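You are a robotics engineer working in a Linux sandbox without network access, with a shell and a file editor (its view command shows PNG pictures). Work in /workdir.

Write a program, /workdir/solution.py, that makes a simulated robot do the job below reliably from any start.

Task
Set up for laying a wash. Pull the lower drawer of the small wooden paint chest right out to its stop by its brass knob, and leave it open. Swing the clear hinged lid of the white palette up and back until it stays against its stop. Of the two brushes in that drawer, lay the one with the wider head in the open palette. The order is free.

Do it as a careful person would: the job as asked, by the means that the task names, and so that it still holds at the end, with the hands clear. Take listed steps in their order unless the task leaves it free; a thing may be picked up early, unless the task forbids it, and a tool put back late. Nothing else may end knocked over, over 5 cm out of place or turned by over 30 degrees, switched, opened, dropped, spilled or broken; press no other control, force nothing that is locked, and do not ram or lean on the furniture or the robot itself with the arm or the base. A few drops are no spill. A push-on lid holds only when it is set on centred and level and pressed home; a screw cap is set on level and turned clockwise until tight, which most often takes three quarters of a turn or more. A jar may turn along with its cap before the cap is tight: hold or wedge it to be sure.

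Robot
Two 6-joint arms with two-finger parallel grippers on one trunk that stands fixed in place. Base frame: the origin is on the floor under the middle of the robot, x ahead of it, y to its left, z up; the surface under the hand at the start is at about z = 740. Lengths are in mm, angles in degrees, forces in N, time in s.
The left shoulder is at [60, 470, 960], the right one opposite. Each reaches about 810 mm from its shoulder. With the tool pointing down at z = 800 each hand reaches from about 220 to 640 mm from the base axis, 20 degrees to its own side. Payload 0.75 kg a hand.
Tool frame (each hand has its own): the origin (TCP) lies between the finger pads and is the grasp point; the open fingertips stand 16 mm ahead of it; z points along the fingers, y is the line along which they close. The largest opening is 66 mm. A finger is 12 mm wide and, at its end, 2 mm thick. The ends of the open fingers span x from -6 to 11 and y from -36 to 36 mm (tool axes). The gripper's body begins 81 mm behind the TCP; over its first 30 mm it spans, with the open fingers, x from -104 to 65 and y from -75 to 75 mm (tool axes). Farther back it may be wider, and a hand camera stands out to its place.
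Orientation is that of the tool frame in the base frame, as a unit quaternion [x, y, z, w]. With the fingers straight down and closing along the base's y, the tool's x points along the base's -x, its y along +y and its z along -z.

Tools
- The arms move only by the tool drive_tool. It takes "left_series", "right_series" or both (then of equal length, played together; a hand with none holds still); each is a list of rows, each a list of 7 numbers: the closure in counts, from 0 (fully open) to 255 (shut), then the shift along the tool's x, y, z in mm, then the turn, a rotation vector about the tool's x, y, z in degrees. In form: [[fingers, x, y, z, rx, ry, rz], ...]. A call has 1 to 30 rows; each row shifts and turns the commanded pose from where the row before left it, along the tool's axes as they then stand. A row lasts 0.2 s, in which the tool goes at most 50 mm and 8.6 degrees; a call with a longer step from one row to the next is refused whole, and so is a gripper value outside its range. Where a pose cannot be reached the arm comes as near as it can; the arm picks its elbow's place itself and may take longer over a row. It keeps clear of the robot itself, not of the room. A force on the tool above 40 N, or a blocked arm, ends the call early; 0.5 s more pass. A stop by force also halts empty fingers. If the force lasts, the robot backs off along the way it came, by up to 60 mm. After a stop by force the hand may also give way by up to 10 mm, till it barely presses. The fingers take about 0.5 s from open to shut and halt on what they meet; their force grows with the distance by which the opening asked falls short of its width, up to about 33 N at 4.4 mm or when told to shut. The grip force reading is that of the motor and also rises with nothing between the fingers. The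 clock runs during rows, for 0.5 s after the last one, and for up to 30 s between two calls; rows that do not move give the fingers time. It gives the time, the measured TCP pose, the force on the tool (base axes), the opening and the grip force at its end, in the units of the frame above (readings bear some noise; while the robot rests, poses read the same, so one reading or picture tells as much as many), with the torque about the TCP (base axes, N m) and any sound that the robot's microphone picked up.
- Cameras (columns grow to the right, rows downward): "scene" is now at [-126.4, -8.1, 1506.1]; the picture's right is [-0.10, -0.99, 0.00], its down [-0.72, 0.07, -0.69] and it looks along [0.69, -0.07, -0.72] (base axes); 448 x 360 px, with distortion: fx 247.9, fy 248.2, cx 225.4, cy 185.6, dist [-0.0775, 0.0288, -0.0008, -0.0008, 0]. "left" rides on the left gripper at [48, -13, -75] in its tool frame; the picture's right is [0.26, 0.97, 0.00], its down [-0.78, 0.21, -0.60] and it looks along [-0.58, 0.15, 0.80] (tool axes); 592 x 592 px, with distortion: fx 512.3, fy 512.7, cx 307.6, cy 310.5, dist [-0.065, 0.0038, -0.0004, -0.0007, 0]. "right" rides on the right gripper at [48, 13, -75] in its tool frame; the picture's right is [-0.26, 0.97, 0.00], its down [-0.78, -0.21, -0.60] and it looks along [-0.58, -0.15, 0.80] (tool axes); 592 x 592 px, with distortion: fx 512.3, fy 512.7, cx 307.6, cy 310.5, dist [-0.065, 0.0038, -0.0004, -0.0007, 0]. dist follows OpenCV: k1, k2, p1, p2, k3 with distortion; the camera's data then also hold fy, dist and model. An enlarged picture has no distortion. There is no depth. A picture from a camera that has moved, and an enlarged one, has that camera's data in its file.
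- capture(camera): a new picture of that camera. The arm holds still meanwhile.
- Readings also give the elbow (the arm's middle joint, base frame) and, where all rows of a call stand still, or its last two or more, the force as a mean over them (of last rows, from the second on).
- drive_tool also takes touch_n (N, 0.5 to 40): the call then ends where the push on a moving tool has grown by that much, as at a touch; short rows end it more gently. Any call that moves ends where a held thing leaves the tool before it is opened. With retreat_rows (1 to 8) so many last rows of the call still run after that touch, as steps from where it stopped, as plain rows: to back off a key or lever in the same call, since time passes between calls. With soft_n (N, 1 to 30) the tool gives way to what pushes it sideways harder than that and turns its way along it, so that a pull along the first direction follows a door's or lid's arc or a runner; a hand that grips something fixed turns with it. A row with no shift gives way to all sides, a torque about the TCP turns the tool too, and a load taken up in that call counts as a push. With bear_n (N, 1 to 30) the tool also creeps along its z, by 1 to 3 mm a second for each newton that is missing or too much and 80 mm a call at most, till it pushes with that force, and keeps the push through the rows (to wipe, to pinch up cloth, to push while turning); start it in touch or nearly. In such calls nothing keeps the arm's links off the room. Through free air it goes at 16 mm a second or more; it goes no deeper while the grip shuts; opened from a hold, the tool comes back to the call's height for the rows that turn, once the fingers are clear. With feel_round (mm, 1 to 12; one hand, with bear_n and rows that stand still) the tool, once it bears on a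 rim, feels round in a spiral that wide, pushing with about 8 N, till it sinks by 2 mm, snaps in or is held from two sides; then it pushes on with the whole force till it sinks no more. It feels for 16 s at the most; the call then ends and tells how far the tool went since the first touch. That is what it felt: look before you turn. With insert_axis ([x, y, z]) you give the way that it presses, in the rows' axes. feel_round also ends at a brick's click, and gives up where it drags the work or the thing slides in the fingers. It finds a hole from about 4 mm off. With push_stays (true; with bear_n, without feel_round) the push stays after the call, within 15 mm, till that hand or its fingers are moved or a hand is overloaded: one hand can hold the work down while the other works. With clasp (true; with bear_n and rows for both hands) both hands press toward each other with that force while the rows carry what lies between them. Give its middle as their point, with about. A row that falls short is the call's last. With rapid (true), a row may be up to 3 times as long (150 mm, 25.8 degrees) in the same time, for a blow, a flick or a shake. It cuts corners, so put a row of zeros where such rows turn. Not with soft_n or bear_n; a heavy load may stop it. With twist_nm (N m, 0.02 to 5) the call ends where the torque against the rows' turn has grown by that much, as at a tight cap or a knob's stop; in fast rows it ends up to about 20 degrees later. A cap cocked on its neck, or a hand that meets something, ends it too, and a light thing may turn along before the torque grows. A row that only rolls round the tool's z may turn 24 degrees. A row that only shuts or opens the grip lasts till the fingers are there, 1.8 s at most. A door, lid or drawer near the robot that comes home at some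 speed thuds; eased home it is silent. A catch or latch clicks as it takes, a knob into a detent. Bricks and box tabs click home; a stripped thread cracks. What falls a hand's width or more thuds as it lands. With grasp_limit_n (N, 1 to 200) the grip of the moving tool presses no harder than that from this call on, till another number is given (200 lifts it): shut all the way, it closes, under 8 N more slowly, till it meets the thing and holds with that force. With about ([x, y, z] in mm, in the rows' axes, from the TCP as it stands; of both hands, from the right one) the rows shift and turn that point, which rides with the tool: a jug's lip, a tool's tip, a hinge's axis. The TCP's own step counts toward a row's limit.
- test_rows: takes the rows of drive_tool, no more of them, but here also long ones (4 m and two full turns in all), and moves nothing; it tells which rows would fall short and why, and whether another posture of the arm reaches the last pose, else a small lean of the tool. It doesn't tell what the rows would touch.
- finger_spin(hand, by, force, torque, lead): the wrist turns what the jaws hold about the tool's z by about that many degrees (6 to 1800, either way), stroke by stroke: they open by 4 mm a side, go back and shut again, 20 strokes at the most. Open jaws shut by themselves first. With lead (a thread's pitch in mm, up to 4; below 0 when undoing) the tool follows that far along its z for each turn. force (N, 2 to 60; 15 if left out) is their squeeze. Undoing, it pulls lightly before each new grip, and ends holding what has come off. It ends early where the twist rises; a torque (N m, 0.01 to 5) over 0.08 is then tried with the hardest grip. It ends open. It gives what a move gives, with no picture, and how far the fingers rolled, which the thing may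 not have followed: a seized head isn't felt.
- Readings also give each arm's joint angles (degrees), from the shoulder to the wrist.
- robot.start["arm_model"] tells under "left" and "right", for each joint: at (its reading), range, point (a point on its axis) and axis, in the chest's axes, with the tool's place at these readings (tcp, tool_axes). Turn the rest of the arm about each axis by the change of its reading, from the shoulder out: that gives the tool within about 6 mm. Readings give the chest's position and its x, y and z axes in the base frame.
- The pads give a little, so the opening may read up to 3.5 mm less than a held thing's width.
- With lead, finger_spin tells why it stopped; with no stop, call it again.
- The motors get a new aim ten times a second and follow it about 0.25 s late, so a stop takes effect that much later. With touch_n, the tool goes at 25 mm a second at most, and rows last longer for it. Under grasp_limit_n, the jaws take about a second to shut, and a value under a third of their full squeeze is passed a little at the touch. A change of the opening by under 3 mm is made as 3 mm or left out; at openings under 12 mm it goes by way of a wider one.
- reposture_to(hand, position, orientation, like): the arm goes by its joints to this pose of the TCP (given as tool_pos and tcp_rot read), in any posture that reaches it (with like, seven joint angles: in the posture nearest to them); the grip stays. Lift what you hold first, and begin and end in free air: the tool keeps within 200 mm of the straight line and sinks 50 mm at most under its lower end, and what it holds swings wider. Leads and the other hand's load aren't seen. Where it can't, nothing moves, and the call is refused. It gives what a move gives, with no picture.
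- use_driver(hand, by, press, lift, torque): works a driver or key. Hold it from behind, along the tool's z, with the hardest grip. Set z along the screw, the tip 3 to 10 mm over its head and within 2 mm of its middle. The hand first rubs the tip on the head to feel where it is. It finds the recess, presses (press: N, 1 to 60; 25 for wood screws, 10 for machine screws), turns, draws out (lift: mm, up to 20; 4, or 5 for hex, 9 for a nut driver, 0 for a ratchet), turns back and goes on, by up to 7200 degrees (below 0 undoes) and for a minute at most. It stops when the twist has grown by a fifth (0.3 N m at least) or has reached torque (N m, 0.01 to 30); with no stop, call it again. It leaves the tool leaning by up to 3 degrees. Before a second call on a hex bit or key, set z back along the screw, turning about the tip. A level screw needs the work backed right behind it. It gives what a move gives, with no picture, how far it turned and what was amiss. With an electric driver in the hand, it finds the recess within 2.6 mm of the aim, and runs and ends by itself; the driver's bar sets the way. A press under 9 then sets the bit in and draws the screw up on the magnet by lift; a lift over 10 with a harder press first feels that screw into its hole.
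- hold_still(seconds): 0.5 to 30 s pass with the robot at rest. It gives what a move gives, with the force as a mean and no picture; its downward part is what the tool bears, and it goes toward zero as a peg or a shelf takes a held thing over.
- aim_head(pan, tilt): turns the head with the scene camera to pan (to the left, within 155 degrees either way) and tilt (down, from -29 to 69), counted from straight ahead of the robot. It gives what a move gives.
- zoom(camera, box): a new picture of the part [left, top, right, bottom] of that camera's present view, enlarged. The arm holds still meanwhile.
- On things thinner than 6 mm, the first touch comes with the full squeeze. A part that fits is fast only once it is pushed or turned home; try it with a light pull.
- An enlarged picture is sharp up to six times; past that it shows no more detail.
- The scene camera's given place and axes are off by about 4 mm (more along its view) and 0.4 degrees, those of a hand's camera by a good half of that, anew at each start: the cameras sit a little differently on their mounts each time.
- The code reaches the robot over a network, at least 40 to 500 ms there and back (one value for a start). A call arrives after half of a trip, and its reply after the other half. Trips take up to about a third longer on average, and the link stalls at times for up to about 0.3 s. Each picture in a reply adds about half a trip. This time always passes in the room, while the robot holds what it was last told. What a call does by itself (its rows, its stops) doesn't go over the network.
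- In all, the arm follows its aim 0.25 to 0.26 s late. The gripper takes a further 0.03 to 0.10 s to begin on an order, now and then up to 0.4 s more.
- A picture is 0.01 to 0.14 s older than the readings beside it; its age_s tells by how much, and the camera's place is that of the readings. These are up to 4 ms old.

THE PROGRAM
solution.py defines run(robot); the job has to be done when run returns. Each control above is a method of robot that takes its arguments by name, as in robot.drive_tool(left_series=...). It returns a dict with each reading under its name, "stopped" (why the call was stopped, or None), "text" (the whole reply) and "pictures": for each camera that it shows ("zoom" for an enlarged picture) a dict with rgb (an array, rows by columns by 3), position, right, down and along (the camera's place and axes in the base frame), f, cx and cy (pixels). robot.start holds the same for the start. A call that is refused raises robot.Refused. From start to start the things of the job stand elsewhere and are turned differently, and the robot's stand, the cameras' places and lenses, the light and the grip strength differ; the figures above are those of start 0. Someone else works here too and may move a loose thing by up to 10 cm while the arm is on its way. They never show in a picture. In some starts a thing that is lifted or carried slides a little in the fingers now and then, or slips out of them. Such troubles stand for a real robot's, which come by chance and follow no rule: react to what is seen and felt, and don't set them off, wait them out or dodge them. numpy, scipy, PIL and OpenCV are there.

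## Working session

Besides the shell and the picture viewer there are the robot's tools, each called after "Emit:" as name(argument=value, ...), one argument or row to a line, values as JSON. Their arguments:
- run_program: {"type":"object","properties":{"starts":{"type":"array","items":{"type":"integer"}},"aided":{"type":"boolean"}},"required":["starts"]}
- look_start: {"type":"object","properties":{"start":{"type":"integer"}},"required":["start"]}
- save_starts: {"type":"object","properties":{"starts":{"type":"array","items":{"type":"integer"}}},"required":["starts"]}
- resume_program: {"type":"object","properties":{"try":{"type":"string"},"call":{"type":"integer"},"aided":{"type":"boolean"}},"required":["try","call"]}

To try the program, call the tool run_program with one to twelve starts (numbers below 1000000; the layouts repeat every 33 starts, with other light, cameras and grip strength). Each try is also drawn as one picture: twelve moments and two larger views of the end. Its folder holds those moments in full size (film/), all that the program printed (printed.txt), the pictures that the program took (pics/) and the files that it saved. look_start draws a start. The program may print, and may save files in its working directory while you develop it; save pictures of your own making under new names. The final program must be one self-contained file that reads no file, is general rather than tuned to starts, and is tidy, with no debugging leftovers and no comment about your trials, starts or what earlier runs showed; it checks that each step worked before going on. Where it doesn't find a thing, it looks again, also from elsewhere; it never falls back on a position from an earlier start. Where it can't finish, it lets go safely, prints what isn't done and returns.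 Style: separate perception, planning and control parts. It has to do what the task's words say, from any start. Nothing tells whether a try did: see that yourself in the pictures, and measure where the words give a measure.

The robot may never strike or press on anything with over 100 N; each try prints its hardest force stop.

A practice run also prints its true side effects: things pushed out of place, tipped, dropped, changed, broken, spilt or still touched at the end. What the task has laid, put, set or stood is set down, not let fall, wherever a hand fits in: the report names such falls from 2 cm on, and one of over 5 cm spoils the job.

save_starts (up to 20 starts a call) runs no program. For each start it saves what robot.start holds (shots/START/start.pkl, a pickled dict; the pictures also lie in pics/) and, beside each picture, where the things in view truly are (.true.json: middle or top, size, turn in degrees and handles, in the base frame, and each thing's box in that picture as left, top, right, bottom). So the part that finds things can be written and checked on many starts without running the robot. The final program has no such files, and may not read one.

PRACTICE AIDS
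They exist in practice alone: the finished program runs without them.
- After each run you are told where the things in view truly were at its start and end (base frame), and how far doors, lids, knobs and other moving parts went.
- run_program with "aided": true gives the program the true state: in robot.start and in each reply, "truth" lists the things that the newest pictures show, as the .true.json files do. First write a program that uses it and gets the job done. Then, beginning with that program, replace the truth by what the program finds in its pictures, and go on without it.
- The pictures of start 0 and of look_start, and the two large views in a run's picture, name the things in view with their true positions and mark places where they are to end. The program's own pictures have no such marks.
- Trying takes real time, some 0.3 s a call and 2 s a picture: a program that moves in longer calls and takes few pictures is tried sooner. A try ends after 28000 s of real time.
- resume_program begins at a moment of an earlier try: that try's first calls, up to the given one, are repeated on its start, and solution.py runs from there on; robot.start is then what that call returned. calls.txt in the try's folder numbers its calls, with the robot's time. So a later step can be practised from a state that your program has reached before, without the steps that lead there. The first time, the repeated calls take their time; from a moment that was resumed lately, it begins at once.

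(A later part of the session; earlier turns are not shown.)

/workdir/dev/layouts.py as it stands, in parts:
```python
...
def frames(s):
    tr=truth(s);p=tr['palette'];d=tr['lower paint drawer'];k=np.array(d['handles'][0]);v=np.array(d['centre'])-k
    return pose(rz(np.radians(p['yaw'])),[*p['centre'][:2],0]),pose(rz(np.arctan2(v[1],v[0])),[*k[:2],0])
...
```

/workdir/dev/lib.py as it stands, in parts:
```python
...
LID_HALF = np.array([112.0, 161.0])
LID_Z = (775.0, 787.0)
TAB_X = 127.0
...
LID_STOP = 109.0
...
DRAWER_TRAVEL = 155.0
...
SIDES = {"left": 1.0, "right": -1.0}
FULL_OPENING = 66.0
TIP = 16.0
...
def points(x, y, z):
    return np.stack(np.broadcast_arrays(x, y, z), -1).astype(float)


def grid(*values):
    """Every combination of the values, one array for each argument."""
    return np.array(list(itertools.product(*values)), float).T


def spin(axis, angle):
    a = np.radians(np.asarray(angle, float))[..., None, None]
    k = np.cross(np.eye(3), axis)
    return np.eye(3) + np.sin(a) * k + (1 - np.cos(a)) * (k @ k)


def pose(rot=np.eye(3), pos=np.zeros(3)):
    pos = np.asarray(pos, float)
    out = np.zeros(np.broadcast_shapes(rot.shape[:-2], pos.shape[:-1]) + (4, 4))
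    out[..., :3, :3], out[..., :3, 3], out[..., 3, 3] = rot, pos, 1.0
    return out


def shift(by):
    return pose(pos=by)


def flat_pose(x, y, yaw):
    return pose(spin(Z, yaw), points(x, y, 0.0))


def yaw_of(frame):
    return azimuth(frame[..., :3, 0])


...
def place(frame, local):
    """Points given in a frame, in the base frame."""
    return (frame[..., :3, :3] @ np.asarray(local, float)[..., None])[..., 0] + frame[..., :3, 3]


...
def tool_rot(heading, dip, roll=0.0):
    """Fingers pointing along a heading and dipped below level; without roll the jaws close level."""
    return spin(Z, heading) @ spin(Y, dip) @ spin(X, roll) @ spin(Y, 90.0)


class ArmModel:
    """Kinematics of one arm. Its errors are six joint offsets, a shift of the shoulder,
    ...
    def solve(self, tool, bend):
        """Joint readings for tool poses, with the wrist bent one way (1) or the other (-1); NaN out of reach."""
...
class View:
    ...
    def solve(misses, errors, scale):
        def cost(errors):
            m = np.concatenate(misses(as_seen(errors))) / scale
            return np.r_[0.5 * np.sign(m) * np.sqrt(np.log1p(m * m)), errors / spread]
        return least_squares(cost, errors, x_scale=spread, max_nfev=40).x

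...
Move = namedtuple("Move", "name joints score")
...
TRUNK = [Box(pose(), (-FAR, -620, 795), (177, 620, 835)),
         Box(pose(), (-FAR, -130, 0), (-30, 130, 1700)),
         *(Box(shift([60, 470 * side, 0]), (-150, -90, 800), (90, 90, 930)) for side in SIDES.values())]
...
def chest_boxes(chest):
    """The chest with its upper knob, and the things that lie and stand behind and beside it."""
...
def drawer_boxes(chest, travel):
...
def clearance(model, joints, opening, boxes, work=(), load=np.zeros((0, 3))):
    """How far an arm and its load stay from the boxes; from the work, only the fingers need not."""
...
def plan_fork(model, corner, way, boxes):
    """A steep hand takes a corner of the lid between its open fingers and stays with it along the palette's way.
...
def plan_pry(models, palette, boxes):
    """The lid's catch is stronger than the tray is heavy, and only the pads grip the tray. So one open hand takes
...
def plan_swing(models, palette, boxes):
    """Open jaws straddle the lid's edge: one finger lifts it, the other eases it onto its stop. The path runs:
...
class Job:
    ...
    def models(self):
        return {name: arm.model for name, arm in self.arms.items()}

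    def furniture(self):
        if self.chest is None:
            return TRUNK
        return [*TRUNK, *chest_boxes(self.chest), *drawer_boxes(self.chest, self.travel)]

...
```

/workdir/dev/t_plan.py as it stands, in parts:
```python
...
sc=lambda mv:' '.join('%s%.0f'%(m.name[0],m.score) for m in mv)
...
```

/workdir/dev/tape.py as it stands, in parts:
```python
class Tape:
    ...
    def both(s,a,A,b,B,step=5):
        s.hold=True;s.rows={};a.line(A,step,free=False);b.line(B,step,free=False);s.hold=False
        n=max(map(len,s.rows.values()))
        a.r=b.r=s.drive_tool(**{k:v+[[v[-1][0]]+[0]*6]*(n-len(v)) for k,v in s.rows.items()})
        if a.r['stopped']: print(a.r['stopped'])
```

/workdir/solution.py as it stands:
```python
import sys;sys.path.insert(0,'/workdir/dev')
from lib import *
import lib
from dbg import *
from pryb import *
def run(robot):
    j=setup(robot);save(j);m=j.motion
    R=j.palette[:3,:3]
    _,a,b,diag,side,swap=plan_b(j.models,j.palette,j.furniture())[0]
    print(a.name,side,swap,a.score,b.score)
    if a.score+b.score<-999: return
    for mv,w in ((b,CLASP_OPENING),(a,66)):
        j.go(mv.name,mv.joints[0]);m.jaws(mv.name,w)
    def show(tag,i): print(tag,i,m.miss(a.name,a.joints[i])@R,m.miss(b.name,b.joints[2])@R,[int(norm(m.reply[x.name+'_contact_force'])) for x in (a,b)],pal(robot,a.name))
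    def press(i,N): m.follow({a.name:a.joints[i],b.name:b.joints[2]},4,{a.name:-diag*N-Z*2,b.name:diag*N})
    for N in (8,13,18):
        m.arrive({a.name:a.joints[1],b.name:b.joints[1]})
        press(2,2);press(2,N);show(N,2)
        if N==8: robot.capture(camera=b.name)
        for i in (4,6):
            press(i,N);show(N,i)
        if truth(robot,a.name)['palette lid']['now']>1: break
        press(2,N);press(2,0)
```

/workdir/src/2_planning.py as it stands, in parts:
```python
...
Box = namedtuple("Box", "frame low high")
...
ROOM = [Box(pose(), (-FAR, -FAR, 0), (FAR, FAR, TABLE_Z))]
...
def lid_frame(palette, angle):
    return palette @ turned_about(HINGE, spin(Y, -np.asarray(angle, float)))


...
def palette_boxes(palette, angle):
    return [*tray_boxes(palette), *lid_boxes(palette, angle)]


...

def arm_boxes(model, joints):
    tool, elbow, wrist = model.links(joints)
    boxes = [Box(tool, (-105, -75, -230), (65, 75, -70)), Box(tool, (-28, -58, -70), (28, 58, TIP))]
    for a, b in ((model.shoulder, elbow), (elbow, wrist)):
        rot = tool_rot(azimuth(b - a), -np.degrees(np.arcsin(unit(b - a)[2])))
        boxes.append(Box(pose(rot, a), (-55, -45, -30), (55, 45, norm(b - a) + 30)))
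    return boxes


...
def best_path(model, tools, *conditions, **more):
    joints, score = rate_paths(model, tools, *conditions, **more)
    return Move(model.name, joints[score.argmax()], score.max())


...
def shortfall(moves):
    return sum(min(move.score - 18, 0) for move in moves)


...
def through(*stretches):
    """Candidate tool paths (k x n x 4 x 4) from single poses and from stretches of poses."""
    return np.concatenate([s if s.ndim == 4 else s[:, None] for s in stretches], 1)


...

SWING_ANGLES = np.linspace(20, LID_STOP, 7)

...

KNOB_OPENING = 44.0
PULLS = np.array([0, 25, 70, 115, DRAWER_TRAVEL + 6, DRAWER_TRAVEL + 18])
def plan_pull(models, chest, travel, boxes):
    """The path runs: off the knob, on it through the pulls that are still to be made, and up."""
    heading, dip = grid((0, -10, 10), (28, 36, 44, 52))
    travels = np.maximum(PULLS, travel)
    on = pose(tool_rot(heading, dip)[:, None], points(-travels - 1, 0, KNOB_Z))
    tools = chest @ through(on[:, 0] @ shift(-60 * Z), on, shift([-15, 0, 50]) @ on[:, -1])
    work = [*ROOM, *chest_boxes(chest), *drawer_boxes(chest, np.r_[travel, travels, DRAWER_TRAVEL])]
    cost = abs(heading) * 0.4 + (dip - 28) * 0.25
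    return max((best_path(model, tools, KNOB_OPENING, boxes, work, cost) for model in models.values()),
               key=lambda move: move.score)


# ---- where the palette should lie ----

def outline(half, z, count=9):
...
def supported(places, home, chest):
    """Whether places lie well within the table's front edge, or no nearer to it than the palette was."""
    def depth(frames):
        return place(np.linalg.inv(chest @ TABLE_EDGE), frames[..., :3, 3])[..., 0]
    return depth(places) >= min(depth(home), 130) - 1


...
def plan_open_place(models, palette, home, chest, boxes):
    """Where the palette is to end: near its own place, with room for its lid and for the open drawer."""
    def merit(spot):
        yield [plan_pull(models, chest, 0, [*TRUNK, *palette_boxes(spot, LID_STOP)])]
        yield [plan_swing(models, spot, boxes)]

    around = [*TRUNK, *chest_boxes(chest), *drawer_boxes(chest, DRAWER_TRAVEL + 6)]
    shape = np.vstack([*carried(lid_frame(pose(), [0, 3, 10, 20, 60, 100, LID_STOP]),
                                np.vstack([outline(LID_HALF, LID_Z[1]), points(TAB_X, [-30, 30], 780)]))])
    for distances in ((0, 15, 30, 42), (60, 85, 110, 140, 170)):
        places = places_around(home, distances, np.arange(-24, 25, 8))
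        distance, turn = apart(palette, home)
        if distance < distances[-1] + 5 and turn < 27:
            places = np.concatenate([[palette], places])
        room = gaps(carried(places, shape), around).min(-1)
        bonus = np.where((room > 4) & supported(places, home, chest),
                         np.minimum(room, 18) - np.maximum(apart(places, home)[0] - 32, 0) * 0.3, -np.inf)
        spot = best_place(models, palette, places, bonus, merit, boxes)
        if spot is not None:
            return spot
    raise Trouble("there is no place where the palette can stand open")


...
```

```bash
cd /workdir && cat src/3_control.py src/4_job.py; cat build.sh
```

```text
# ======================================================================================
# Control: from joint paths to rows, and the taking of pictures
# ======================================================================================

STIFFNESS = np.array([150.0, 265, 265, 100, 130, 17]) * 1000 * np.radians(1) ** 2


class Arm:
    """One soft arm. To be at its aim, it is commanded beyond it by what its weight,
    the friction in its joints and the force that it is to exert take away."""

    def __init__(self, name, reading):
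        self.name = name
        self.nominal = self.model = ArmModel(name)
        self.take(reading)
        self.opening = self.width
        self.aim, self.sense, self.push = self.joints, np.zeros(6), np.zeros(3)

    def take(self, reading):
        coarse = np.delete(reading[f"{self.name}_joint angles"], 2)
        tool = pose(Rotation.from_quat(reading[f"{self.name}_tcp_rot"]).as_matrix(), reading[f"{self.name}_tool_pos"])
        fine = self.nominal.solve(tool, 1 if coarse[4] > 0 else -1)
        self.joints = fine if abs(fine - coarse).max() < 0.5 else coarse
        self.width = reading[f"{self.name}_gripper_width"]

    @property
    def tool(self):
        return self.model.tool(self.joints)

    def command(self):
        lean, elbow = np.radians(self.aim[1:3])
        upper, fore = 0.2 * np.cos(lean) + np.sin(lean), np.sin(lean + elbow)
        sag = np.array([0, upper + 0.75 * fore, 0.45 * fore, 0, 0, 0])
        friction = np.array([0.12, 0.1 + abs(0.45 * upper + 0.72 * fore), 0.1 + 0.5 * abs(fore), 0.1, 0.2, 0.1])
        give = self.nominal.levers(self.aim) @ self.push / STIFFNESS
        return self.nominal.tool(self.aim - sag + self.sense * friction + give)

    def step(self, aim, push, relax=False):
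        """Moves the aim on, and gives the commanded poses before and after."""
        before = self.command()
        self.sense = np.zeros(6) if relax else np.clip(self.sense + (aim - self.aim) / 0.06, -1, 1)
        self.aim, self.push = aim, push
        return before, self.command()

    def rows(self, before, after, count):
        poses = blend(before, after, count + 1)
        closure = float(np.clip(255 * (1 - self.opening / FULL_OPENING), 0, 255))
        return [[closure, *(a[:3, :3].T @ (b - a)[:3, 3]).tolist(), *turn_between(a, b).tolist()]
                for a, b in zip(poses, poses[1:])]


class Motion:
    """Drives both arms."""

    def __init__(self, robot):
        self.robot = robot
        self.arms = {name: Arm(name, robot.start) for name in SIDES}

    def _send(self, steps):
        series = {name: [] for name in steps[0]}
        for step in steps:
            count = int(max(max(norm((b - a)[:3, 3]) / 45, norm(turn_between(a, b)) / 8) for a, b in step.values())) + 1
            for name, (a, b) in step.items():
                series[name] += self.arms[name].rows(a, b, count)
        for first in range(0, max(map(len, series.values())), 30):
            reply = self.robot.drive_tool(**{f"{name}_series": rows[first:first + 30] for name, rows in series.items()})
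            self.reply = reply
            for arm in self.arms.values():
                arm.take(reply)
            if reply["stopped"]:
                for arm in map(self.arms.get, series):
                    arm.aim, arm.sense, arm.push = arm.joints, np.array([0, 1.0, 1, 0, 0, 0]), np.zeros(3)
                raise Trouble(reply["stopped"])

    def follow(self, paths, pace, push=None):
        """Runs one or both arms through equally many joint waypoints, at about pace mm a row, easing in and out.
        With push (a force for each arm) they are in touch with something and build that force up on the way."""
        arms = [self.arms[name] for name in paths]
        knots = [np.vstack([arm.aim, paths[arm.name]]) for arm in arms]
        forces = [(arm.push, push[arm.name] if push else np.zeros(3)) for arm in arms]
        lengths = np.max([norm(np.diff(k, axis=0) * [9, 10, 8, 4, 5, 4]) for k in knots], 0) + 0.01
        marks = np.r_[0, np.cumsum(lengths)] / lengths.sum()
        count = int((lengths.sum() + max(norm(b - a) for a, b in forces)) / pace) + 3
        calls = count // 22 + 1
        ramp = np.linspace(0, 1, count // calls + 2)[1:]
        for call in range(calls):
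            steps = [{arm.name: arm.step(np.array([np.interp(t, marks, column) for column in k.T]), a + (b - a) * t)
                      for arm, k, (a, b) in zip(arms, knots, forces)}
                     for t in (call + ramp * ramp * (3 - 2 * ramp)) / calls]
            if call == calls - 1:
                steps += [{arm.name: arm.step(arm.aim, arm.push, relax) for arm in arms}
                          for relax in (False, False, False, not push)]
            self._send(steps)
        if not push:
            for arm in arms:
                arm.aim = arm.joints

    def arrive(self, paths, pace=12, within=1.2):
        """Follows paths through free air and corrects the end until the fingertips are there."""
        goals = {name: np.atleast_2d(path)[-1] for name, path in paths.items()}
        for _ in range(4):
            self.follow(paths, pace)
            paths = {name: goal for name, goal in goals.items() if norm(self.miss(name, goal)) > within}
            if not paths:
                break

    def miss(self, name, goal):
        arm = self.arms[name]
        return place(arm.tool, TIP * Z) - place(arm.model.tool(goal), TIP * Z)

    def jaws(self, name, opening):
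        arm = self.arms[name]
        if abs(arm.opening - opening) > 1:
            arm.opening = opening
            self._send([{name: arm.step(arm.aim, arm.push)}] * 3)
        return arm.width


class Eyes:
    """Takes the pictures."""

    def __init__(self, robot):
        self.robot = robot
        self.wide = View(robot.start["pictures"]["scene"])

    def turn(self, pan, tilt):
        self.robot.aim_head(pan=float(pan), tilt=float(tilt))

    def overview(self):
        self.wide = self.hand("scene")
        return self.wide

    def close_up(self, frame, low, high):
        corners = place(frame, grid(*zip(low, high)).T)
        return View(self.robot.zoom(camera="scene", box=self.wide.box_around(corners))["pictures"]["zoom"])

    def hand(self, name):
        return View(self.robot.capture(camera=name)["pictures"][name])
# ======================================================================================
# The job
# ======================================================================================


class Job:
    def __init__(self, robot):
        self.motion = Motion(robot)
        self.arms = self.motion.arms
        self.eyes = Eyes(robot)
        self.palette = self.chest = None
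        self.lid_angle = self.travel = 0.0

    @property
    def models(self):
        return {name: arm.model for name, arm in self.arms.items()}

    def furniture(self):
        if self.chest is None:
            return TRUNK
        return [*TRUNK, *chest_boxes(self.chest), *drawer_boxes(self.chest, self.travel)]

    def obstacles(self, name):
        boxes = [*ROOM, *self.furniture()]
        if self.palette is not None:
            boxes += [*tray_boxes(self.palette), *lid_boxes(self.palette, self.lid_angle)]
        other = next(arm for arm in self.arms.values() if arm.name != name)
        return boxes + arm_boxes(other.model, other.joints)

    def go(self, name, joints):
        arm = self.arms[name]
        route = plan_transit(arm.model, arm.joints, joints, arm.opening, self.obstacles(name))
        for waypoint in route[1:]:
            self.motion.follow({name: waypoint}, 28)

    def park(self):
        for name, model in self.models.items():
            if abs(self.arms[name].joints - parked(model)).max() > 8:
                self.go(name, parked(model))

    def palette_view(self, palette):
        return self.eyes.close_up(palette, (-135, -185, RIM_Z), (135, 185, RIM_Z))

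    def find_palette(self):
        for guess in light_rectangles(self.eyes.overview(), TRAY_HALF + 3, RIM_Z - 6):
            view = self.palette_view(guess)
            palette, share = fit_rim(view, guess)
            if share > 0.45:
                return face_tab(view, palette)
        return None

    def find_chest(self):
        for board in light_rectangles(self.eyes.overview(), BOARD_HALF, BOARD_Z):
            guess = board @ shift(-BOARD_MIDDLE * X)
            chest = fit_chest(self.eyes.close_up(guess, (0, -200, TABLE_Z), (20, 200, BOARD_Z)), guess)
            if chest is not None:
                return chest
        return None

    def calibrate(self, name):
        arm = self.arms[name]
        overview = self.palette_view(self.palette)
        looks = []
        for joints in plan_looks(arm.nominal, place(self.palette, RIM_Z * Z), 330, self.obstacles(name), 6):
            self.go(name, joints)
            looks.append((arm.joints, self.eyes.hand(name)))
        self.park()
        arm.model, share = fit_arm(name, looks, overview, self.palette)
        return share
#!/bin/bash
# lib = all parts; solution = lib (+ optional experiment appended)
cd /workdir; python3 - "$@" <<'P'
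import glob,sys
s='\n\n'.join(open(f).read() for f in sorted(glob.glob('src/[0-9]*.py')))
open('dev/lib.py','w').write(s)
if len(sys.argv)>1: open('solution.py','w').write(s if sys.argv[1]=='final' else "import sys;sys.path.insert(0,'/workdir/dev')\nfrom lib import *\nimport lib\n"+open(sys.argv[1]).read())
P
```

```bash
cd /workdir && cat dev/pryb.py dev/e_b.py dev/dbg.py dev/t_plan.py dev/knob.py dev/layouts.py
```

```text
from lib import *
CLASP_OPENING=50.
def corner_fork(corner,dips):
    """poses (k x 3): above, off, on; fingers' upper edges on both sides of a lid corner"""
    out=unit(np.array([*corner,0.]))
    dip,roll=grid(dips,(0,180))
    rot=tool_rot(azimuth(-out),dip,roll)
    edge=points(-16*np.cos(np.radians(roll)),0,TIP-25)
    spot=points(*(corner*LID_HALF),LID_Z[1]-3)-out*CLASP_OPENING/2
    on=pose(rot,spot)@shift(-edge)
    return shift(np.array([out*28+70*Z,out*14,0*Z]))@on[:,None],dip
def corner_pry(side,swap,dip,low=745,ups=np.linspace(9,27,5),cx=.36):
    corner=np.array([1,side]);held,lifted=(X,side*Y) if swap else (side*Y,X)
    across=cx*lifted-np.sqrt(1-cx*cx)*held
    ahead=-np.sqrt(1-cx*cx)*lifted-cx*held
    axis=np.cross(-held,Z)
    rot=spin(axis,ups)@tool_rot(azimuth(ahead),dip)
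    s=np.sign(rot[0][:,1]@across)
    pad=np.array([0,-33*s,TIP]);lift=np.array([-6,33*s,TIP])
    reach=rot[0]@(lift-pad)@lifted+1
    spot=points(*(corner*TRAY_HALF),low+5)-lifted*reach
    on=pose(rot,spot)@shift(-pad)
    out=unit(held+lifted)
    return np.concatenate([shift(np.array([out*40+70*Z,out*20+2*Z]))@on[0],on])
def plan_b(models,palette,boxes,swaps=(0,1)):
    work=[*tray_boxes(palette),*lid_boxes(palette,0)];opts=[]
    for side in (1,-1):
        diag=palette[:3,:3]@unit(points(*(np.array([1,side])*TRAY_HALF),0))
        front,rear=sorted(models.values(),key=lambda m:-m.shoulder@diag)
        fork,dip=corner_fork(np.array([-1,-side]),(72,80,90))
        b=best_path(rear,palette@fork,CLASP_OPENING,boxes,work+ROOM,(dip-72)*.1)
        for swap in swaps:
            dips=np.array([30,33,36,39,42.])
            a=best_path(front,palette@np.array([corner_pry(side,swap,d) for d in dips]),66,boxes,work+ROOM,(dips-30)*2.)
            opts.append((a.score+b.score-3*swap,a,b,diag,side,swap))
    return sorted(opts,key=lambda o:-o[0])
if __name__=='__main__':
    from layouts import frames
    ms={n:ArmModel(n) for n in SIDES}
    for s in range(33):
        p,c=frames(s)
        o=plan_b(ms,p,[*TRUNK,*chest_boxes(c),*drawer_boxes(c,0)])
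        print(s,p[:2,3].round(),round(yaw_of(p)),[(x[1].name[0],x[4],x[5],'%.0f'%x[1].score,'%.0f'%x[2].score,'%.0f'%np.degrees(np.arcsin(-ms[x[1].name].tool(x[1].joints[2])[2,2]))) for x in o if x[1].score>-99])
from dbg import *
from pryb import *
def run(robot):
    j=setup(robot);save(j);m=j.motion
    R=j.palette[:3,:3]
    _,a,b,diag,side,swap=plan_b(j.models,j.palette,j.furniture())[0]
    print(a.name,side,swap,a.score,b.score)
    if a.score+b.score<-999: return
    for mv,w in ((b,CLASP_OPENING),(a,66)):
        j.go(mv.name,mv.joints[0]);m.jaws(mv.name,w)
    def show(tag,i): print(tag,i,m.miss(a.name,a.joints[i])@R,m.miss(b.name,b.joints[2])@R,[int(norm(m.reply[x.name+'_contact_force'])) for x in (a,b)],pal(robot,a.name))
    def press(i,N): m.follow({a.name:a.joints[i],b.name:b.joints[2]},4,{a.name:-diag*N-Z*2,b.name:diag*N})
    for N in (8,13,18):
        m.arrive({a.name:a.joints[1],b.name:b.joints[1]})
        press(2,2);press(2,N);show(N,2)
        if N==8: robot.capture(camera=b.name)
        for i in (4,6):
            press(i,N);show(N,i)
        if truth(robot,a.name)['palette lid']['now']>1: break
        press(2,N);press(2,0)
from lib import *
np.set_printoptions(suppress=True,precision=1,linewidth=200)
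def truth(robot,cam='scene'): return {t['name']:t for t in robot.capture(camera=cam)['truth']}
def pal(robot,cam='scene'):
    t=truth(robot,cam);p=t.get('palette',{});return '%s y%s t%s lid %s'%([int(v) for v in p.get('centre',[])],p.get('yaw'),p.get('tilt'),t.get('palette lid',{}).get('now'))
def setup(robot):
    j=Job(robot);j.park();j.eyes.turn(5,52);j.palette=j.find_palette();j.chest=j.find_chest()
    print('cal',[round(j.calibrate(n),2) for n in SIDES]);j.palette=j.find_palette()
    return j
import pickle
def save(j,name='state'): pickle.dump((j.models,j.palette,j.chest,j.lid_angle,j.travel,getattr(j,'home',None)),open(name+'.pkl','wb'))
def restore(robot,f):
    if 'scene' not in robot.start.get('pictures',{}): robot.start['pictures']=robot.capture(camera='scene')['pictures']
    if 'left_tool_pos' not in robot.start: robot.start.update({k:v for k,v in robot.hold_still(seconds=.5).items() if k!='pictures'})
    j=Job(robot);ms,j.palette,j.chest,j.lid_angle,j.travel,j.home=pickle.load(open('/workdir/'+f,'rb'))
    for n in ms: j.arms[n].model=ms[n]
    return j
from lib import *
from layouts import frames
import sys,time
ms={n:ArmModel(n) for n in SIDES}
sc=lambda mv:' '.join('%s%.0f'%(m.name[0],m.score) for m in mv)
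rel=lambda a,b:'(%4.0f %4.0f %3.0f)'%(*(a-b)[:2,3],wrap(yaw_of(a)-yaw_of(b)))
def one(s):
    p,c=frames(s);B=[*TRUNK,*chest_boxes(c),*drawer_boxes(c,0)];t=time.time()
    o='%2d %4.0f %4.0f %4.0f '%(s,*p[:2,3],yaw_of(p))
    try:
        e=plan_open_place(ms,p,p,c,B);o+='end'+rel(e,p)
        y=plan_pry_place(ms,p,e,c,B);o+=' pry'+rel(y,p)
        e=plan_open_place(ms,y,p,c,B);o+=' end'+rel(e,p)
        o+=' | pry '+sc(plan_pry(ms,y,B))+' swing '+sc([plan_swing(ms,e,B)])+' pull '+sc([plan_pull(ms,c,0,[*TRUNK,*palette_boxes(e,109)])])
        for a,b in ((p,y),(y,e)):
            if sum(apart(a,b))>1:o+=' shove '+sc(plan_shove(ms,a,b,B))
    except Trouble as x: o+=' '+str(x)
    return o+' %.0fs'%(time.time()-t)
if __name__=='__main__':
    from multiprocessing import Pool
    for r in Pool(2).imap(one,[int(a) for a in sys.argv[1:]] or range(33)): print(r,flush=True)
import numpy as np,cv2
from cam import *
def knob_px(rgb):
    f=cv2.GaussianBlur(rgb.astype(np.float32),(0,0),1.2)+4
    y=(f[...,1]-f[...,2])/(f[...,1]+f[...,2])
    m=cv2.morphologyEx((y>0.27).astype(np.uint8),cv2.MORPH_OPEN,np.ones((3,3)))
    out=[]
    for c in cv2.findContours(m,cv2.RETR_EXTERNAL,cv2.CHAIN_APPROX_NONE)[0]:
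        h=cv2.convexHull(c);A=cv2.contourArea(h);(u,v),r=cv2.minEnclosingCircle(h)
        if A>900 and A/(np.pi*r*r)>0.75: out.append(h.reshape(-1,2))
    return out,y
def knob_pos(pic,D=21.2):
    c=Cam(pic);res=[]
    for h in knob_px(c.rgb)[0]:
        d=c.ray(h);d/=np.linalg.norm(d,axis=1)[:,None]
        n=np.linalg.lstsq(d,np.ones(len(d)),rcond=None)[0];ang=np.arccos(1/np.linalg.norm(n))
        res.append(c.pos+n/np.linalg.norm(n)*D/2/np.tan(ang))
    return sorted(res,key=lambda p:p[2])
if __name__=='__main__':
    import glob
    for f in sorted(glob.glob('runs/004_start2/pics/*_right.png'))[2:9]:
        r=knob_pos(load(f));print(f,np.round(r,1).tolist(),np.linalg.norm(r[0]-r[1]) if len(r)==2 else '')
import json,glob,cv2
from kin import *
def truth(s):
    tr={}
    for f in glob.glob('/workdir/shots/%d/pics/*.true.json'%s):
        j=json.load(open(f));j=j if isinstance(j,list) else j.get('things',j)
        tr.update({t['name']:t for t in j})
    return tr
def frames(s):
    tr=truth(s);p=tr['palette'];d=tr['lower paint drawer'];k=np.array(d['handles'][0]);v=np.array(d['centre'])-k
    return pose(rz(np.radians(p['yaw'])),[*p['centre'][:2],0]),pose(rz(np.arctan2(v[1],v[0])),[*k[:2],0])
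if __name__=='__main__':
    ims=[]
    for s in range(35):
        im=np.full((230,280,3),255,np.uint8)
        if s<33:
            P,C=frames(s)
            def box(F,x0,x1,y0,y1,col):
                p=np.array([[x0,y0,0,1],[x1,y0,0,1],[x1,y1,0,1],[x0,y1,0,1]])@F.T
                cv2.polylines(im,[np.c_[140-p[:,1]/4,245-p[:,0]/4].round().astype(np.int32)],True,col)
            box(np.eye(4),0,176,-600,600,(0,0,0));box(P,-107,107,-156,156,(255,0,0));box(P,107,127,-30,30,(255,0,0));box(P,-222,-134,-161,161,(0,170,0))
            box(C,19,262,-195,195,(0,80,160));box(C,-136,19,-183,183,(0,0,255));box(C,-163,-136,-10,10,(0,0,255))
            cv2.putText(im,str(s),(5,20),0,.6,(0,0,0))
        ims.append(im)
    cv2.imwrite('v/a.png',np.vstack([np.hstack(ims[i:i+5]) for i in range(0,35,5)]))
```

View /workdir/start0/pics/000_scene.png

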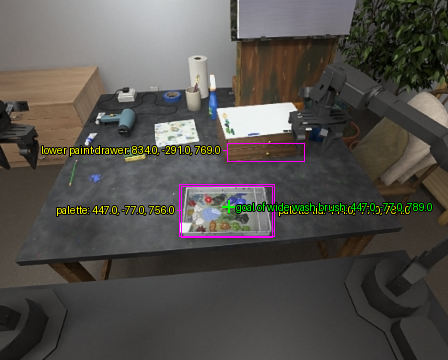

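```bash
cd /workdir && python3 dev/layouts.py
```

```text
(no output)
```

View /workdir/v/a.png

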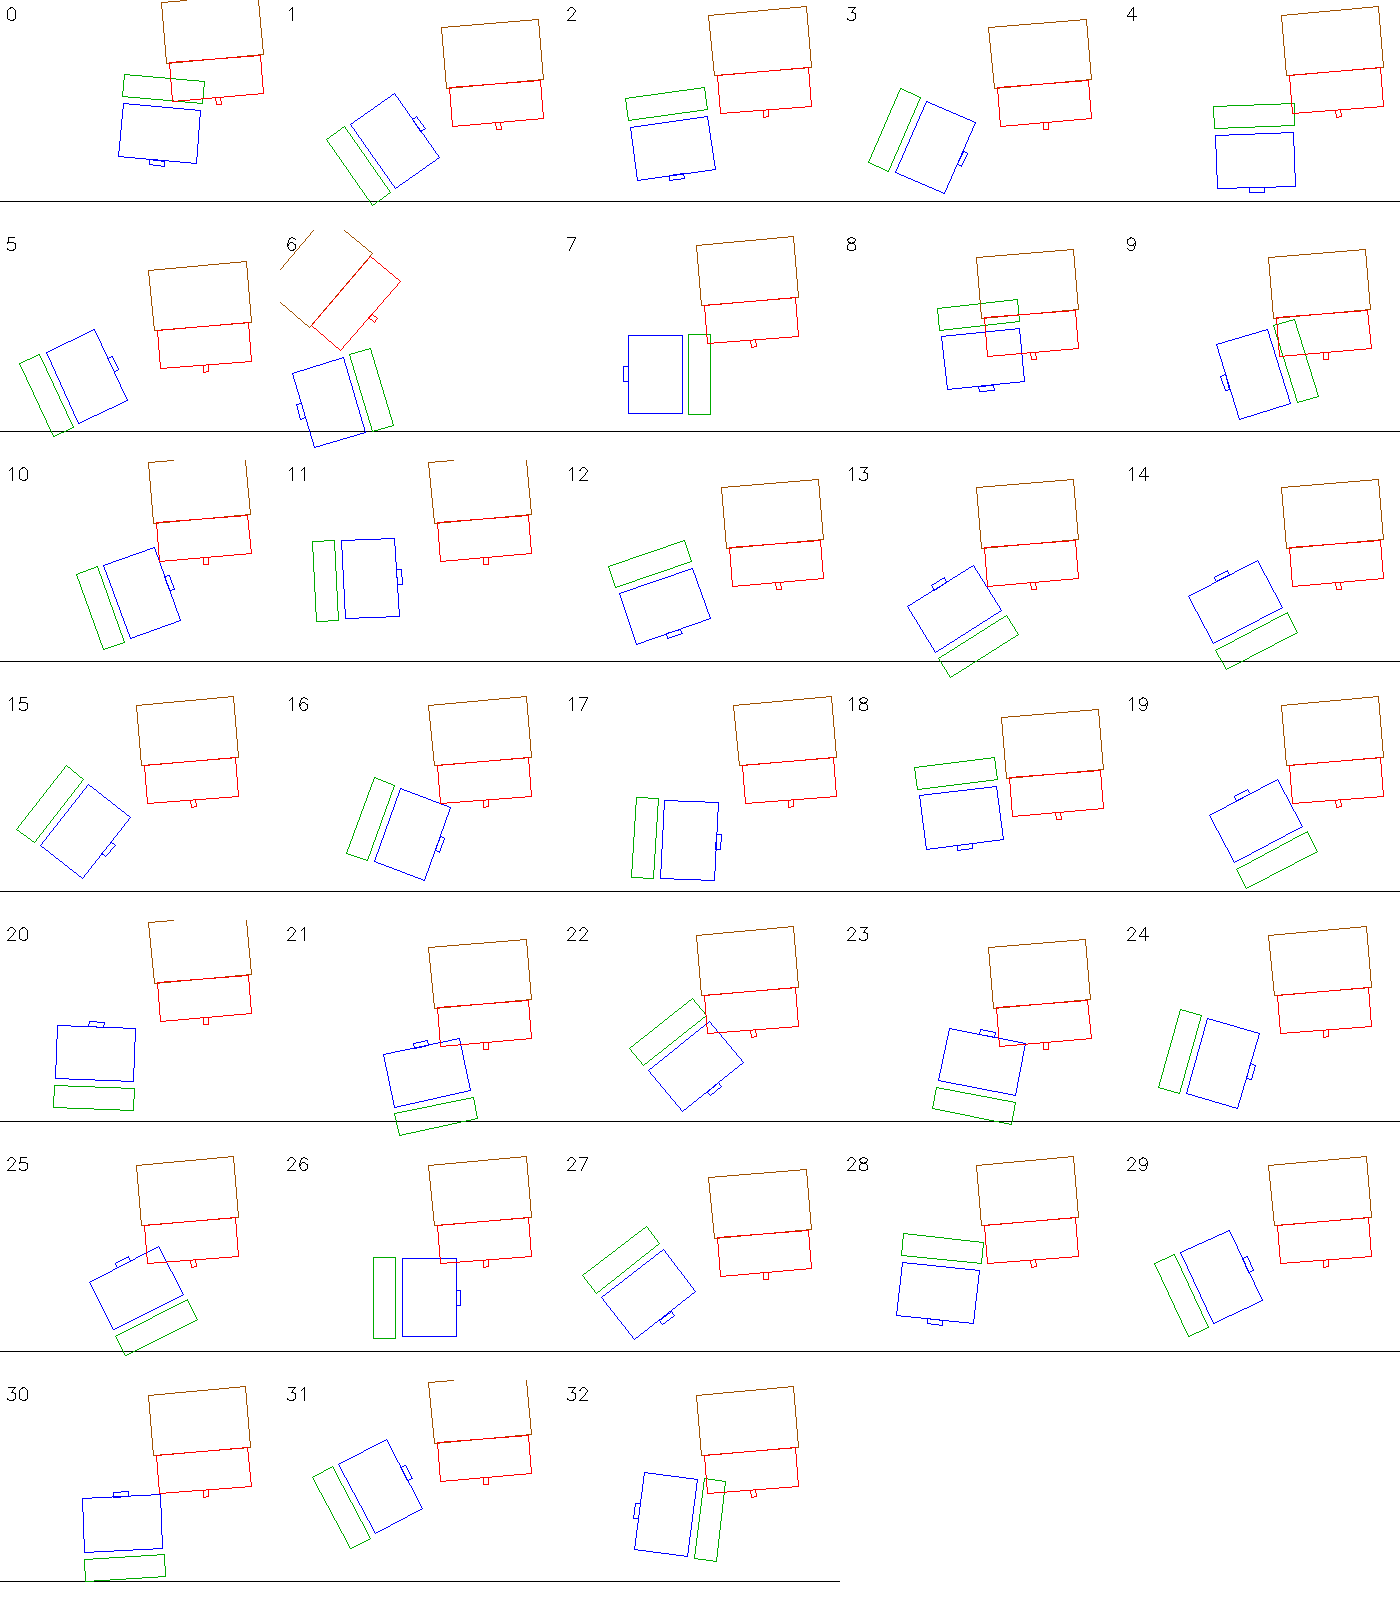

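```bash
cd /workdir && ./build.sh && cat > dev/t_sw.py <<'E'
from lib import *
import lib,sys
from layouts import frames
np.set_printoptions(suppress=True,precision=0,linewidth=200)
ms={n:ArmModel(n) for n in SIDES}
p,c=frames(int(sys.argv[1]));B=[*TRUNK,*chest_boxes(c),*drawer_boxes(c,0)]
print(p[:2,3],yaw_of(p))
G=grid(range(5), (0, -25, 25), (90, -90), (-25, 0), (0, -35, 35)).T
def bp(model,tools,opening,boxes,work,cost):
    if model.name==sys.argv[2]:
      for bend in (1,-1):
        j=model.solve(tools,bend)
        for i in range(len(tools)):
            if G[i][0]==0 and G[i][1]==0 and G[i][4]==0 and G[i][3]==-25:
                print(G[i],bend);print(j[i].T);print(clearance(model,j[i],opening,boxes,work));print(tools[i][:,:3,3].T);print(100*tools[i][:,:3,2].T)
    return Move(model.name,None,0)
lib.best_path=bp
plan_swing(ms,p,B)
E
cd dev && python3 t_sw.py 17 right | head -60
```

```text
[380.  44.] -93.0
[  0.   0.  90. -25.   0.] 1
[[ 27.  30.  34.  34.  39.  44.  50.  55.  59.  62.  65.  65.]
 [ 29.  43.  43.  40.  31.  27.  30.  43.  nan  nan  nan  nan]
 [123. 117. 114. 114. 109.  99.  79.  47.  nan  nan  nan  nan]
 [109. 116. 118. 118. 102.  71.  38.  19.  nan  nan  nan  nan]
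 [ 61.  63.  60.  59.  41.  34.  41.  62.  nan  nan  nan  nan]
 [-62. -71. -69. -66. -44.  -7.  31.  53.  nan  nan  nan  nan]]
[85. 14. 18. 36. 58. 58. 58. 58. nan nan nan nan]
[[ 371.  372.  374.  374.  375.  377.  379.  382.  385.  389.  391.  391.]
 [-123. -102.  -75.  -71.  -45.  -11.   34.   88.  146.  206.  263.  257.]
 [ 871.  800.  804.  822.  853.  903.  942.  968.  979.  975.  955. 1015.]]
[[  5.   5.   5.   5.   5.   4.   4.   3.   2.   1.   1.   1.]
 [ 95.  95.  95.  95.  86.  78.  67.  54.  41.  26.  10.  10.]
 [-29. -29. -29. -29. -50. -63. -74. -84. -91. -97. -99. -99.]]
[  0.   0. -90. -25.   0.] 1
[[  27.   30.   34.   34.   39.   44.   50.   55.   59.   62.   65.   65.]
 [  29.   43.   43.   40.   31.   27.   30.   43.   nan   nan   nan   nan]
 [ 123.  117.  114.  114.  109.   99.   79.   47.   nan   nan   nan   nan]
 [ 109.  116.  118.  118.  102.   71.   38.   19.   nan   nan   nan   nan]
 [  61.   63.   60.   59.   41.   34.   41.   62.   nan   nan   nan   nan]
 [ 118.  109.  111.  114.  136.  173. -149. -127.   nan   nan   nan   nan]]
[85. 14. 18. 36. 58. 58. 58. 58. nan nan nan nan]
[[ 371.  372.  374.  374.  375.  377.  379.  382.  385.  389.  391.  391.]
 [-123. -102.  -75.  -71.  -45.  -11.   34.   88.  146.  206.  263.  257.]
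 [ 871.  800.  804.  822.  853.  903.  942.  968.  979.  975.  955. 1015.]]
[[  5.   5.   5.   5.   5.   4.   4.   3.   2.   1.   1.   1.]
 [ 95.  95.  95.  95.  86.  78.  67.  54.  41.  26.  10.  10.]
 [-29. -29. -29. -29. -50. -63. -74. -84. -91. -97. -99. -99.]]
[  0.   0.  90. -25.   0.] -1
[[  27.   30.   34.   34.   39.   44.   50.   55.   59.   62.   65.   65.]
 [  29.   43.   43.   40.   31.   27.   30.   43.   nan   nan   nan   nan]
 [ 123.  117.  114.  114.  109.   99.   79.   47.   nan   nan   nan   nan]
 [ -71.  -64.  -62.  -62.  -78. -109. -142. -161.   nan   nan   nan   nan]
 [ -61.  -63.  -60.  -59.  -41.  -34.  -41.  -62.   nan   nan   nan   nan]
 [ 118.  109.  111.  114.  136.  173. -149. -127.   nan   nan   nan   nan]]
[85. 14. 18. 36. 58. 58. 58. 58. nan nan nan nan]
[[ 371.  372.  374.  374.  375.  377.  379.  382.  385.  389.  391.  391.]
 [-123. -102.  -75.  -71.  -45.  -11.   34.   88.  146.  206.  263.  257.]
 [ 871.  800.  804.  822.  853.  903.  942.  968.  979.  975.  955. 1015.]]
[[  5.   5.   5.   5.   5.   4.   4.   3.   2.   1.   1.   1.]
 [ 95.  95.  95.  95.  86.  78.  67.  54.  41.  26.  10.  10.]
 [-29. -29. -29. -29. -50. -63. -74. -84. -91. -97. -99. -99.]]
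[  0.   0. -90. -25.   0.] -1
[[  27.   30.   34.   34.   39.   44.   50.   55.   59.   62.   65.   65.]
 [  29.   43.   43.   40.   31.   27.   30.   43.   nan   nan   nan   nan]
 [ 123.  117.  114.  114.  109.   99.   79.   47.   nan   nan   nan   nan]
 [ -71.  -64.  -62.  -62.  -78. -109. -142. -161.   nan   nan   nan   nan]
 [ -61.  -63.  -60.  -59.  -41.  -34.  -41.  -62.   nan   nan   nan   nan]
 [ -62.  -71.  -69.  -66.  -44.   -7.   31.   53.   nan   nan   nan   nan]]
[85. 14. 18. 36. 58. 58. 58. 58. nan nan nan nan]
[[ 371.  372.  374.  374.  375.  377.  379.  382.  385.  389.  391.  391.]
 [-123. -102.  -75.  -71.  -45.  -11.   34.   88.  146.  206.  263.  257.]
 [ 871.  800.  804.  822.  853.  903.  942.  968.  979.  975.  955. 1015.]]
[[  5.   5.   5.   5.   5.   4.   4.   3.   2.   1.   1.   1.]
 [ 95.  95.  95.  95.  86.  78.  67.  54.  41.  26.  10.  10.]
 [-29. -29. -29. -29. -50. -63. -74. -84. -91. -97. -99. -99.]]
```

```bash
cd /workdir && python3 - <<'E'
import re
s=open('src/2_planning.py').read()
a=s.index('SWING_ANGLES = ');b=s.index('KNOB_OPENING = ')
s=s[:a]+'''def plan_stretch(model, palette, first, last, boxes):
    """Open jaws straddle the lid's edge from one angle to another: one finger lifts the lid, the other eases it down
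    beyond its balance. The path runs: four poses that lead in, seven along the arc, and out."""
    edges = np.array([(TAB_X, 0, 0), *((LID_HALF[0], side * 125, 0) for side in (1, -1)),
                      *((80, side * LID_HALF[1], 90 * side) for side in (1, -1))])
    edge, roll, skew, tilt, end_skew, end_tilt = grid(range(len(edges)), (90, -90), (0, -30, 30),
                                                      (0, 30) if first else (10,), (0, -35, 35), (-40, -15, 10))
    rim = flat_pose(*edges[edge.astype(int)].T)
    angles = np.linspace(max(first, 20), last, 7)
    rot = (spin(Y, -np.linspace(tilt, end_tilt, 7).T)
           @ tool_rot(180 + np.linspace(skew, end_skew, 7).T, 0, roll[:, None]))
    arc = lid_frame(pose(), angles) @ rim[:, None] @ pose(rot, [-22, 0, np.mean(LID_Z)])
    if first:
        lead = [arc[:, 0] @ shift(-back * Z) for back in (80, 60, 40, 20)]
    else:
        rot = spin(Y, -17) @ tool_rot(180 + skew, 0, roll)
        lower_tip = shift(points(0, np.sign(rot[:, 2, 1]) * FULL_OPENING / 2, -TIP))
        brink = 6 * np.sin(np.radians(abs(skew))) - 11 * (edge == 0)
        lead = [rim @ pose(rot, points(brink + out, 0, z)) @ lower_tip
                for out, z in ((45, 835), (26, 768), (-1, 776), (-12, 789))]
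    tools = palette @ through(*lead, arc, arc[:, -1] @ shift(-70 * Z))
    work = [*ROOM, *palette_boxes(palette, np.r_[[first] * 4, angles, last])]
    cost = 5 * (edge > 0) * (not first) + 0.08 * (abs(skew) + abs(end_tilt)) + 0.04 * abs(end_skew - skew) - 18
    return best_path(model, tools, FULL_OPENING, boxes, work, cost)


def plan_swing(models, palette, boxes):
    """One stretch if an arm can follow the lid all the way; else one arm hands the lid over to the other."""
    options = [[plan_stretch(model, palette, 0, LID_STOP, boxes)] for model in models.values()]
    for angle, (lifter, taker) in itertools.product((55, 35), itertools.permutations(models.values())):
        if max(map(shortfall, options)) > -8:
            break
        lift = plan_stretch(lifter, palette, 0, angle + 5, boxes)
        if lift.score > -np.inf:
            held = [box for joints in lift.joints[-2:] for box in arm_boxes(lifter, joints)]
            options.append([lift, plan_stretch(taker, palette, angle, LID_STOP, [*boxes, *held])])
    return max(options, key=lambda moves: shortfall(moves) - 4 * len(moves))


'''+s[b:]
s=s.replace('''    boxes = [Box(tool, (-105, -75, -230), (65, 75, -70)), Box(tool, (-28, -58, -70), (28, 58, TIP))]
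''','''    boxes = [Box(tool, (-28, -58, -70), (28, 58, TIP)), Box(tool, (-25, -77, -112), (66, 77, -70)),
             Box(tool, (-108, -45, -240), (45, 45, -77))]
''')
s=s.replace('''    cost = abs(heading) * 0.4 + (dip - 28) * 0.25
''','''    cost = abs(heading) * 0.4 + (dip - 28) * 0.25 - 8
''')
s=s.replace('''# ---- where the palette should lie ----
''','''def plan_opening(models, palette, chest):
    """Whether the drawer had better be pulled before the lid is swung, and the moves for both."""
    options = []
    for travel, angle in ((0, LID_STOP), (DRAWER_TRAVEL, 0)):
        moves = [plan_pull(models, chest, 0, [*TRUNK, *palette_boxes(palette, angle)])]
        if moves[0].score > -np.inf:
            moves += plan_swing(models, palette, furniture(chest, travel))
        options.append((travel > 0, moves))
        if shortfall(moves) > -4:
            break
    return max(options, key=lambda option: shortfall(option[1]))


# ---- where the palette should lie ----
''')
s=s.replace('''        yield [plan_pull(models, chest, 0, [*TRUNK, *palette_boxes(spot, LID_STOP)])]
        yield [plan_swing(models, spot, boxes)]
''','''        yield plan_opening(models, spot, chest)[1]
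''')
s=s.replace("around = [*TRUNK, *chest_boxes(chest), *drawer_boxes(chest, DRAWER_TRAVEL + 6)]","around = furniture(chest, DRAWER_TRAVEL + 4)")
s=s.replace("min(depth(home), 130)","min(depth(home), 95)")
s=s.replace('''def arm_boxes(''','''def furniture(chest, travel):
    return [*TRUNK, *chest_boxes(chest), *drawer_boxes(chest, travel)]


def arm_boxes(''')
open('src/2_planning.py','w').write(s)
s=open('dev/t_plan.py').read()
s=s.replace("""' swing '+sc([plan_swing(ms,e,B)])+' pull '+sc([plan_pull(ms,c,0,[*TRUNK,*palette_boxes(e,109)])])""","""(lambda r:' %s '%('DRAWER1' if r[0] else 'lid1')+sc(r[1]))(plan_opening(ms,e,c))""")
open('dev/t_plan.py','w').write(s)
E
./build.sh; cd dev && time OMP_NUM_THREADS=1 timeout 570 python3 t_plan.py
```

```text
 0  447  -77  175 end( -26   15  -8) pry( -26   15  -8) end( -26   15  -8) | pry l22 r23 DRAWER1 r18 l22 shove l21 r23 1s
 1  419  103  -55 end(   0    0  -8) pry(   0    0   0) end(   0    0  -8) | pry r22 l23 DRAWER1 r27 r17 l33 shove r23 l23 3s
 2  389  111 -172 end(   0    0   0) pry(   0    0  12) end(   0    0  12) | pry r23 l23 lid1 r26 r26 l39 shove r22 l23 2s
 3  392  180 -113 end(   0    0   0) pry(   0    0 -12) end(   0    0 -12) | pry r21 l22 lid1 r27 r21 l37 shove r15 l22 3s
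 4  339   19 -178 end(   0    0   0) the hands cannot get at the palette's corners 13s
 5  396  215  -65 end(  13   -8  -8) pry(   0    0   0) end(  13   -8  -8) | pry r22 l23 lid1 r27 r23 l36 shove r21 l18 3s
 6  291  366  107  there is no place where the palette can stand open 0s
 7  405  181   90 end(   0    0   0) pry( -35    0  24) end( -15    0  24) | pry l21 r22 lid1 r26 l19 shove l20 r4 shove l23 r22 10s
 8  465  -11 -174 end(   0  170   8) pry(   0    0   0) end(   0  170   8) | pry r23 l20 lid1 r27 l26 shove r21 l19 1s
 9  405   29  107 end( -15   26  24) pry(   0    0   0) end( -15   26  24) | pry l21 r24 lid1 r24 l25 r41 shove l23 r23 2s
10  450   -7  -70 end(   0    0  16) pry(   0    0   0) end(   0    0  16) | pry r22 l19 lid1 r22 r26 shove r20 l19 1s
11  508  201  -87 end(   0    0  16) pry(   0    0  16) end(   0    0  16) | pry r22 l20 lid1 r22 r19 l23 shove r22 l14 19s
12  397  143 -161 end(   0    0   0) pry(   0    0   0) end(   0    0   0) | pry r23 l23 lid1 r27 r26 l39 2s
13  387  103   32 end(  21   36 -16) pry(   0    0   0) end(  21   36 -16) | pry l21 r24 lid1 r27 l23 shove l23 r24 1s
14  414   99   28 end(  13   -8   0) pry(   0    0   0) end(  13   -8   0) | pry l21 r24 lid1 r27 l24 shove l23 r24 1s
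15  416  220 -128 end(   0    0   0) pry(   0    0   0) end(   0    0   0) | pry r21 l23 lid1 r26 r19 l37 2s
16  404   32 -110 end( -15   26  -8) pry(   0    0   0) end( -15   26  -8) | pry r21 l23 lid1 r26 r26 l35 shove r22 l22 2s
17  380   44  -93 end(   0    0   0) the hands cannot get at the palette's corners 11s
18  471   76 -173 end(   0    0   0) pry(   0    0   0) end(   0    0   0) | pry r23 l21 lid1 r27 l26 0s
19  458   18   28 end(   0   30   0) pry(   0    0   0) end(   0   30   0) | pry l21 r23 lid1 r27 l24 shove l23 r23 1s
20  448  180   -2 end(   0    0   0) pry(   0    0  36) end(   0    0  24) | pry l21 r24 lid1 r22 l23 shove l21 r24 shove l23 r24 2s
21  371  -26   12 end(   0  110  -8) pry(   0    0  12) end(   0  110  -8) | pry l21 r23 lid1 r27 l23 shove l23 r22 shove l23 r22 1s
22  396   18 -141 end( -21   36  24) pry(   0    0   0) end( -21   36  24) | pry r22 l22 lid1 r26 r22 l41 shove r23 l22 2s
23  414   -7  -11 end(  13   -8   8) pry(   0    0 -12) end(  13   -8   8) | pry r21 l23 lid1 r27 l25 shove r23 l23 shove r13 l23 1s
24  407  151 -106 end(   0    0   0) the hands cannot get at the palette's corners 10s
25  429   17   27 end( -42    0 -24) pry(   0    0   0) end( -42    0 -24) | pry l21 r23 lid1 r26 l25 shove l23 r23 1s
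26  391  -35  -90  there is no place where the palette can stand open 30s
27  403  207 -142 end(   0    0   0) pry(   0    0   0) end(   0    0   0) | pry r18 l23 lid1 r27 r12 l41 5s
28  410  170  174 end(   0    0   0) pry(   0    0  24) end(   0    0  24) | pry r23 l23 lid1 r26 l13 shove r20 l23 1s
29  475  156  -65 end(   0    0   0) pry(   0    0   0) end(   0    0   0) | pry r22 l23 lid1 r26 r25 l22 2s
30  408   72    3 end(   0    0  -8) pry(   0    0  12) end(   0    0  12) | pry l19 r24 lid1 r26 l23 shove l23 r24 1s
31  555  159  -62 end(   0    0   0) pry(   0    0   0) end(   0    0   0) | pry r21 l20 lid1 r22 l13 1s
32  444  138   83 end(   0   30   8) pry(   0    0  36) end(  -8   13  24) | pry l21 r24 lid1 r26 l31 r39 shove l10 r20 shove l23 r24 16s
real	1m15.034s
user	2m24.310s
sys	0m1.153s
```

```bash
cd /workdir && cat > dev/t_f.py <<'E'
from lib import *
import lib,sys
from layouts import frames
np.set_printoptions(suppress=True,precision=0,linewidth=200)
ms={n:ArmModel(n) for n in SIDES}
for s in map(int,sys.argv[1:]):
    p,c=frames(s);B=furniture(c,0)
    print(s,p[:2,3],round(yaw_of(p)),'pry',[(m.name[0],round(m.score,0)) for m in plan_pry(ms,p,B)])
    for cx in (1,-1):
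        for cy in (1,-1):
            print('  ',cx,cy,place(p,[cx*112,cy*161,0])[:2],[round(plan_fork(m,np.array([cx,cy]),p[None],B).score,0) for m in ms.values()])
E
cd dev; python3 t_f.py 4 17 24 7 32 26 3 | sed 's/np.float64//g'
```

```text
4 [339.  19.] -178 pry [('r', (-inf)), ('l', (23.0))]
   1 1 [ 233. -146.] [(-inf), (-inf)]
   1 -1 [221. 176.] [(-inf), (-inf)]
   -1 1 [ 457. -138.] [(-inf), (23.0)]
   -1 -1 [445. 184.] [(23.0), (-inf)]
17 [380.  44.] -93 pry [('r', (-inf)), ('l', (-inf))]
   1 1 [535. -76.] [(-inf), (17.0)]
   1 -1 [213. -59.] [(-inf), (-inf)]
   -1 1 [547. 147.] [(20.0), (-inf)]
   -1 -1 [225. 164.] [(-inf), (-inf)]
24 [407. 151.] -106 pry [('r', (-inf)), ('l', (22.0))]
   1 1 [531.  -1.] [(-inf), (-inf)]
   1 -1 [221.  88.] [(-inf), (-inf)]
   -1 1 [593. 214.] [(18.0), (-inf)]
   -1 -1 [283. 303.] [(22.0), (-inf)]
7 [405. 181.] 90 pry [('l', (-inf)), ('r', (-inf))]
   1 1 [244. 293.] [(-3.0), (-inf)]
   1 -1 [566. 293.] [(20.0), (-inf)]
   -1 1 [244.  69.] [(3.0), (4.0)]
   -1 -1 [566.  69.] [(-inf), (-inf)]
32 [444. 138.] 83 pry [('l', (-inf)), ('r', (-inf))]
   1 1 [298. 269.] [(18.0), (-inf)]
   1 -1 [617. 230.] [(11.0), (-inf)]
   -1 1 [271.  46.] [(21.0), (20.0)]
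   -1 -1 [590.   7.] [(-inf), (-inf)]
26 [391. -35.] -90 pry [('r', (-inf)), ('l', (-inf))]
   1 1 [ 552. -147.] [(-inf), (18.0)]
   1 -1 [ 230. -147.] [(-inf), (-inf)]
   -1 1 [552.  77.] [(14.0), (-inf)]
   -1 -1 [230.  77.] [(-inf), (-inf)]
3 [392. 180.] -113 pry [('r', (-inf)), ('l', (22.0))]
   1 1 [496.  14.] [(-inf), (15.0)]
   1 -1 [200. 140.] [(-inf), (-inf)]
   -1 1 [584. 220.] [(18.0), (-inf)]
   -1 -1 [288. 346.] [(22.0), (-inf)]
```

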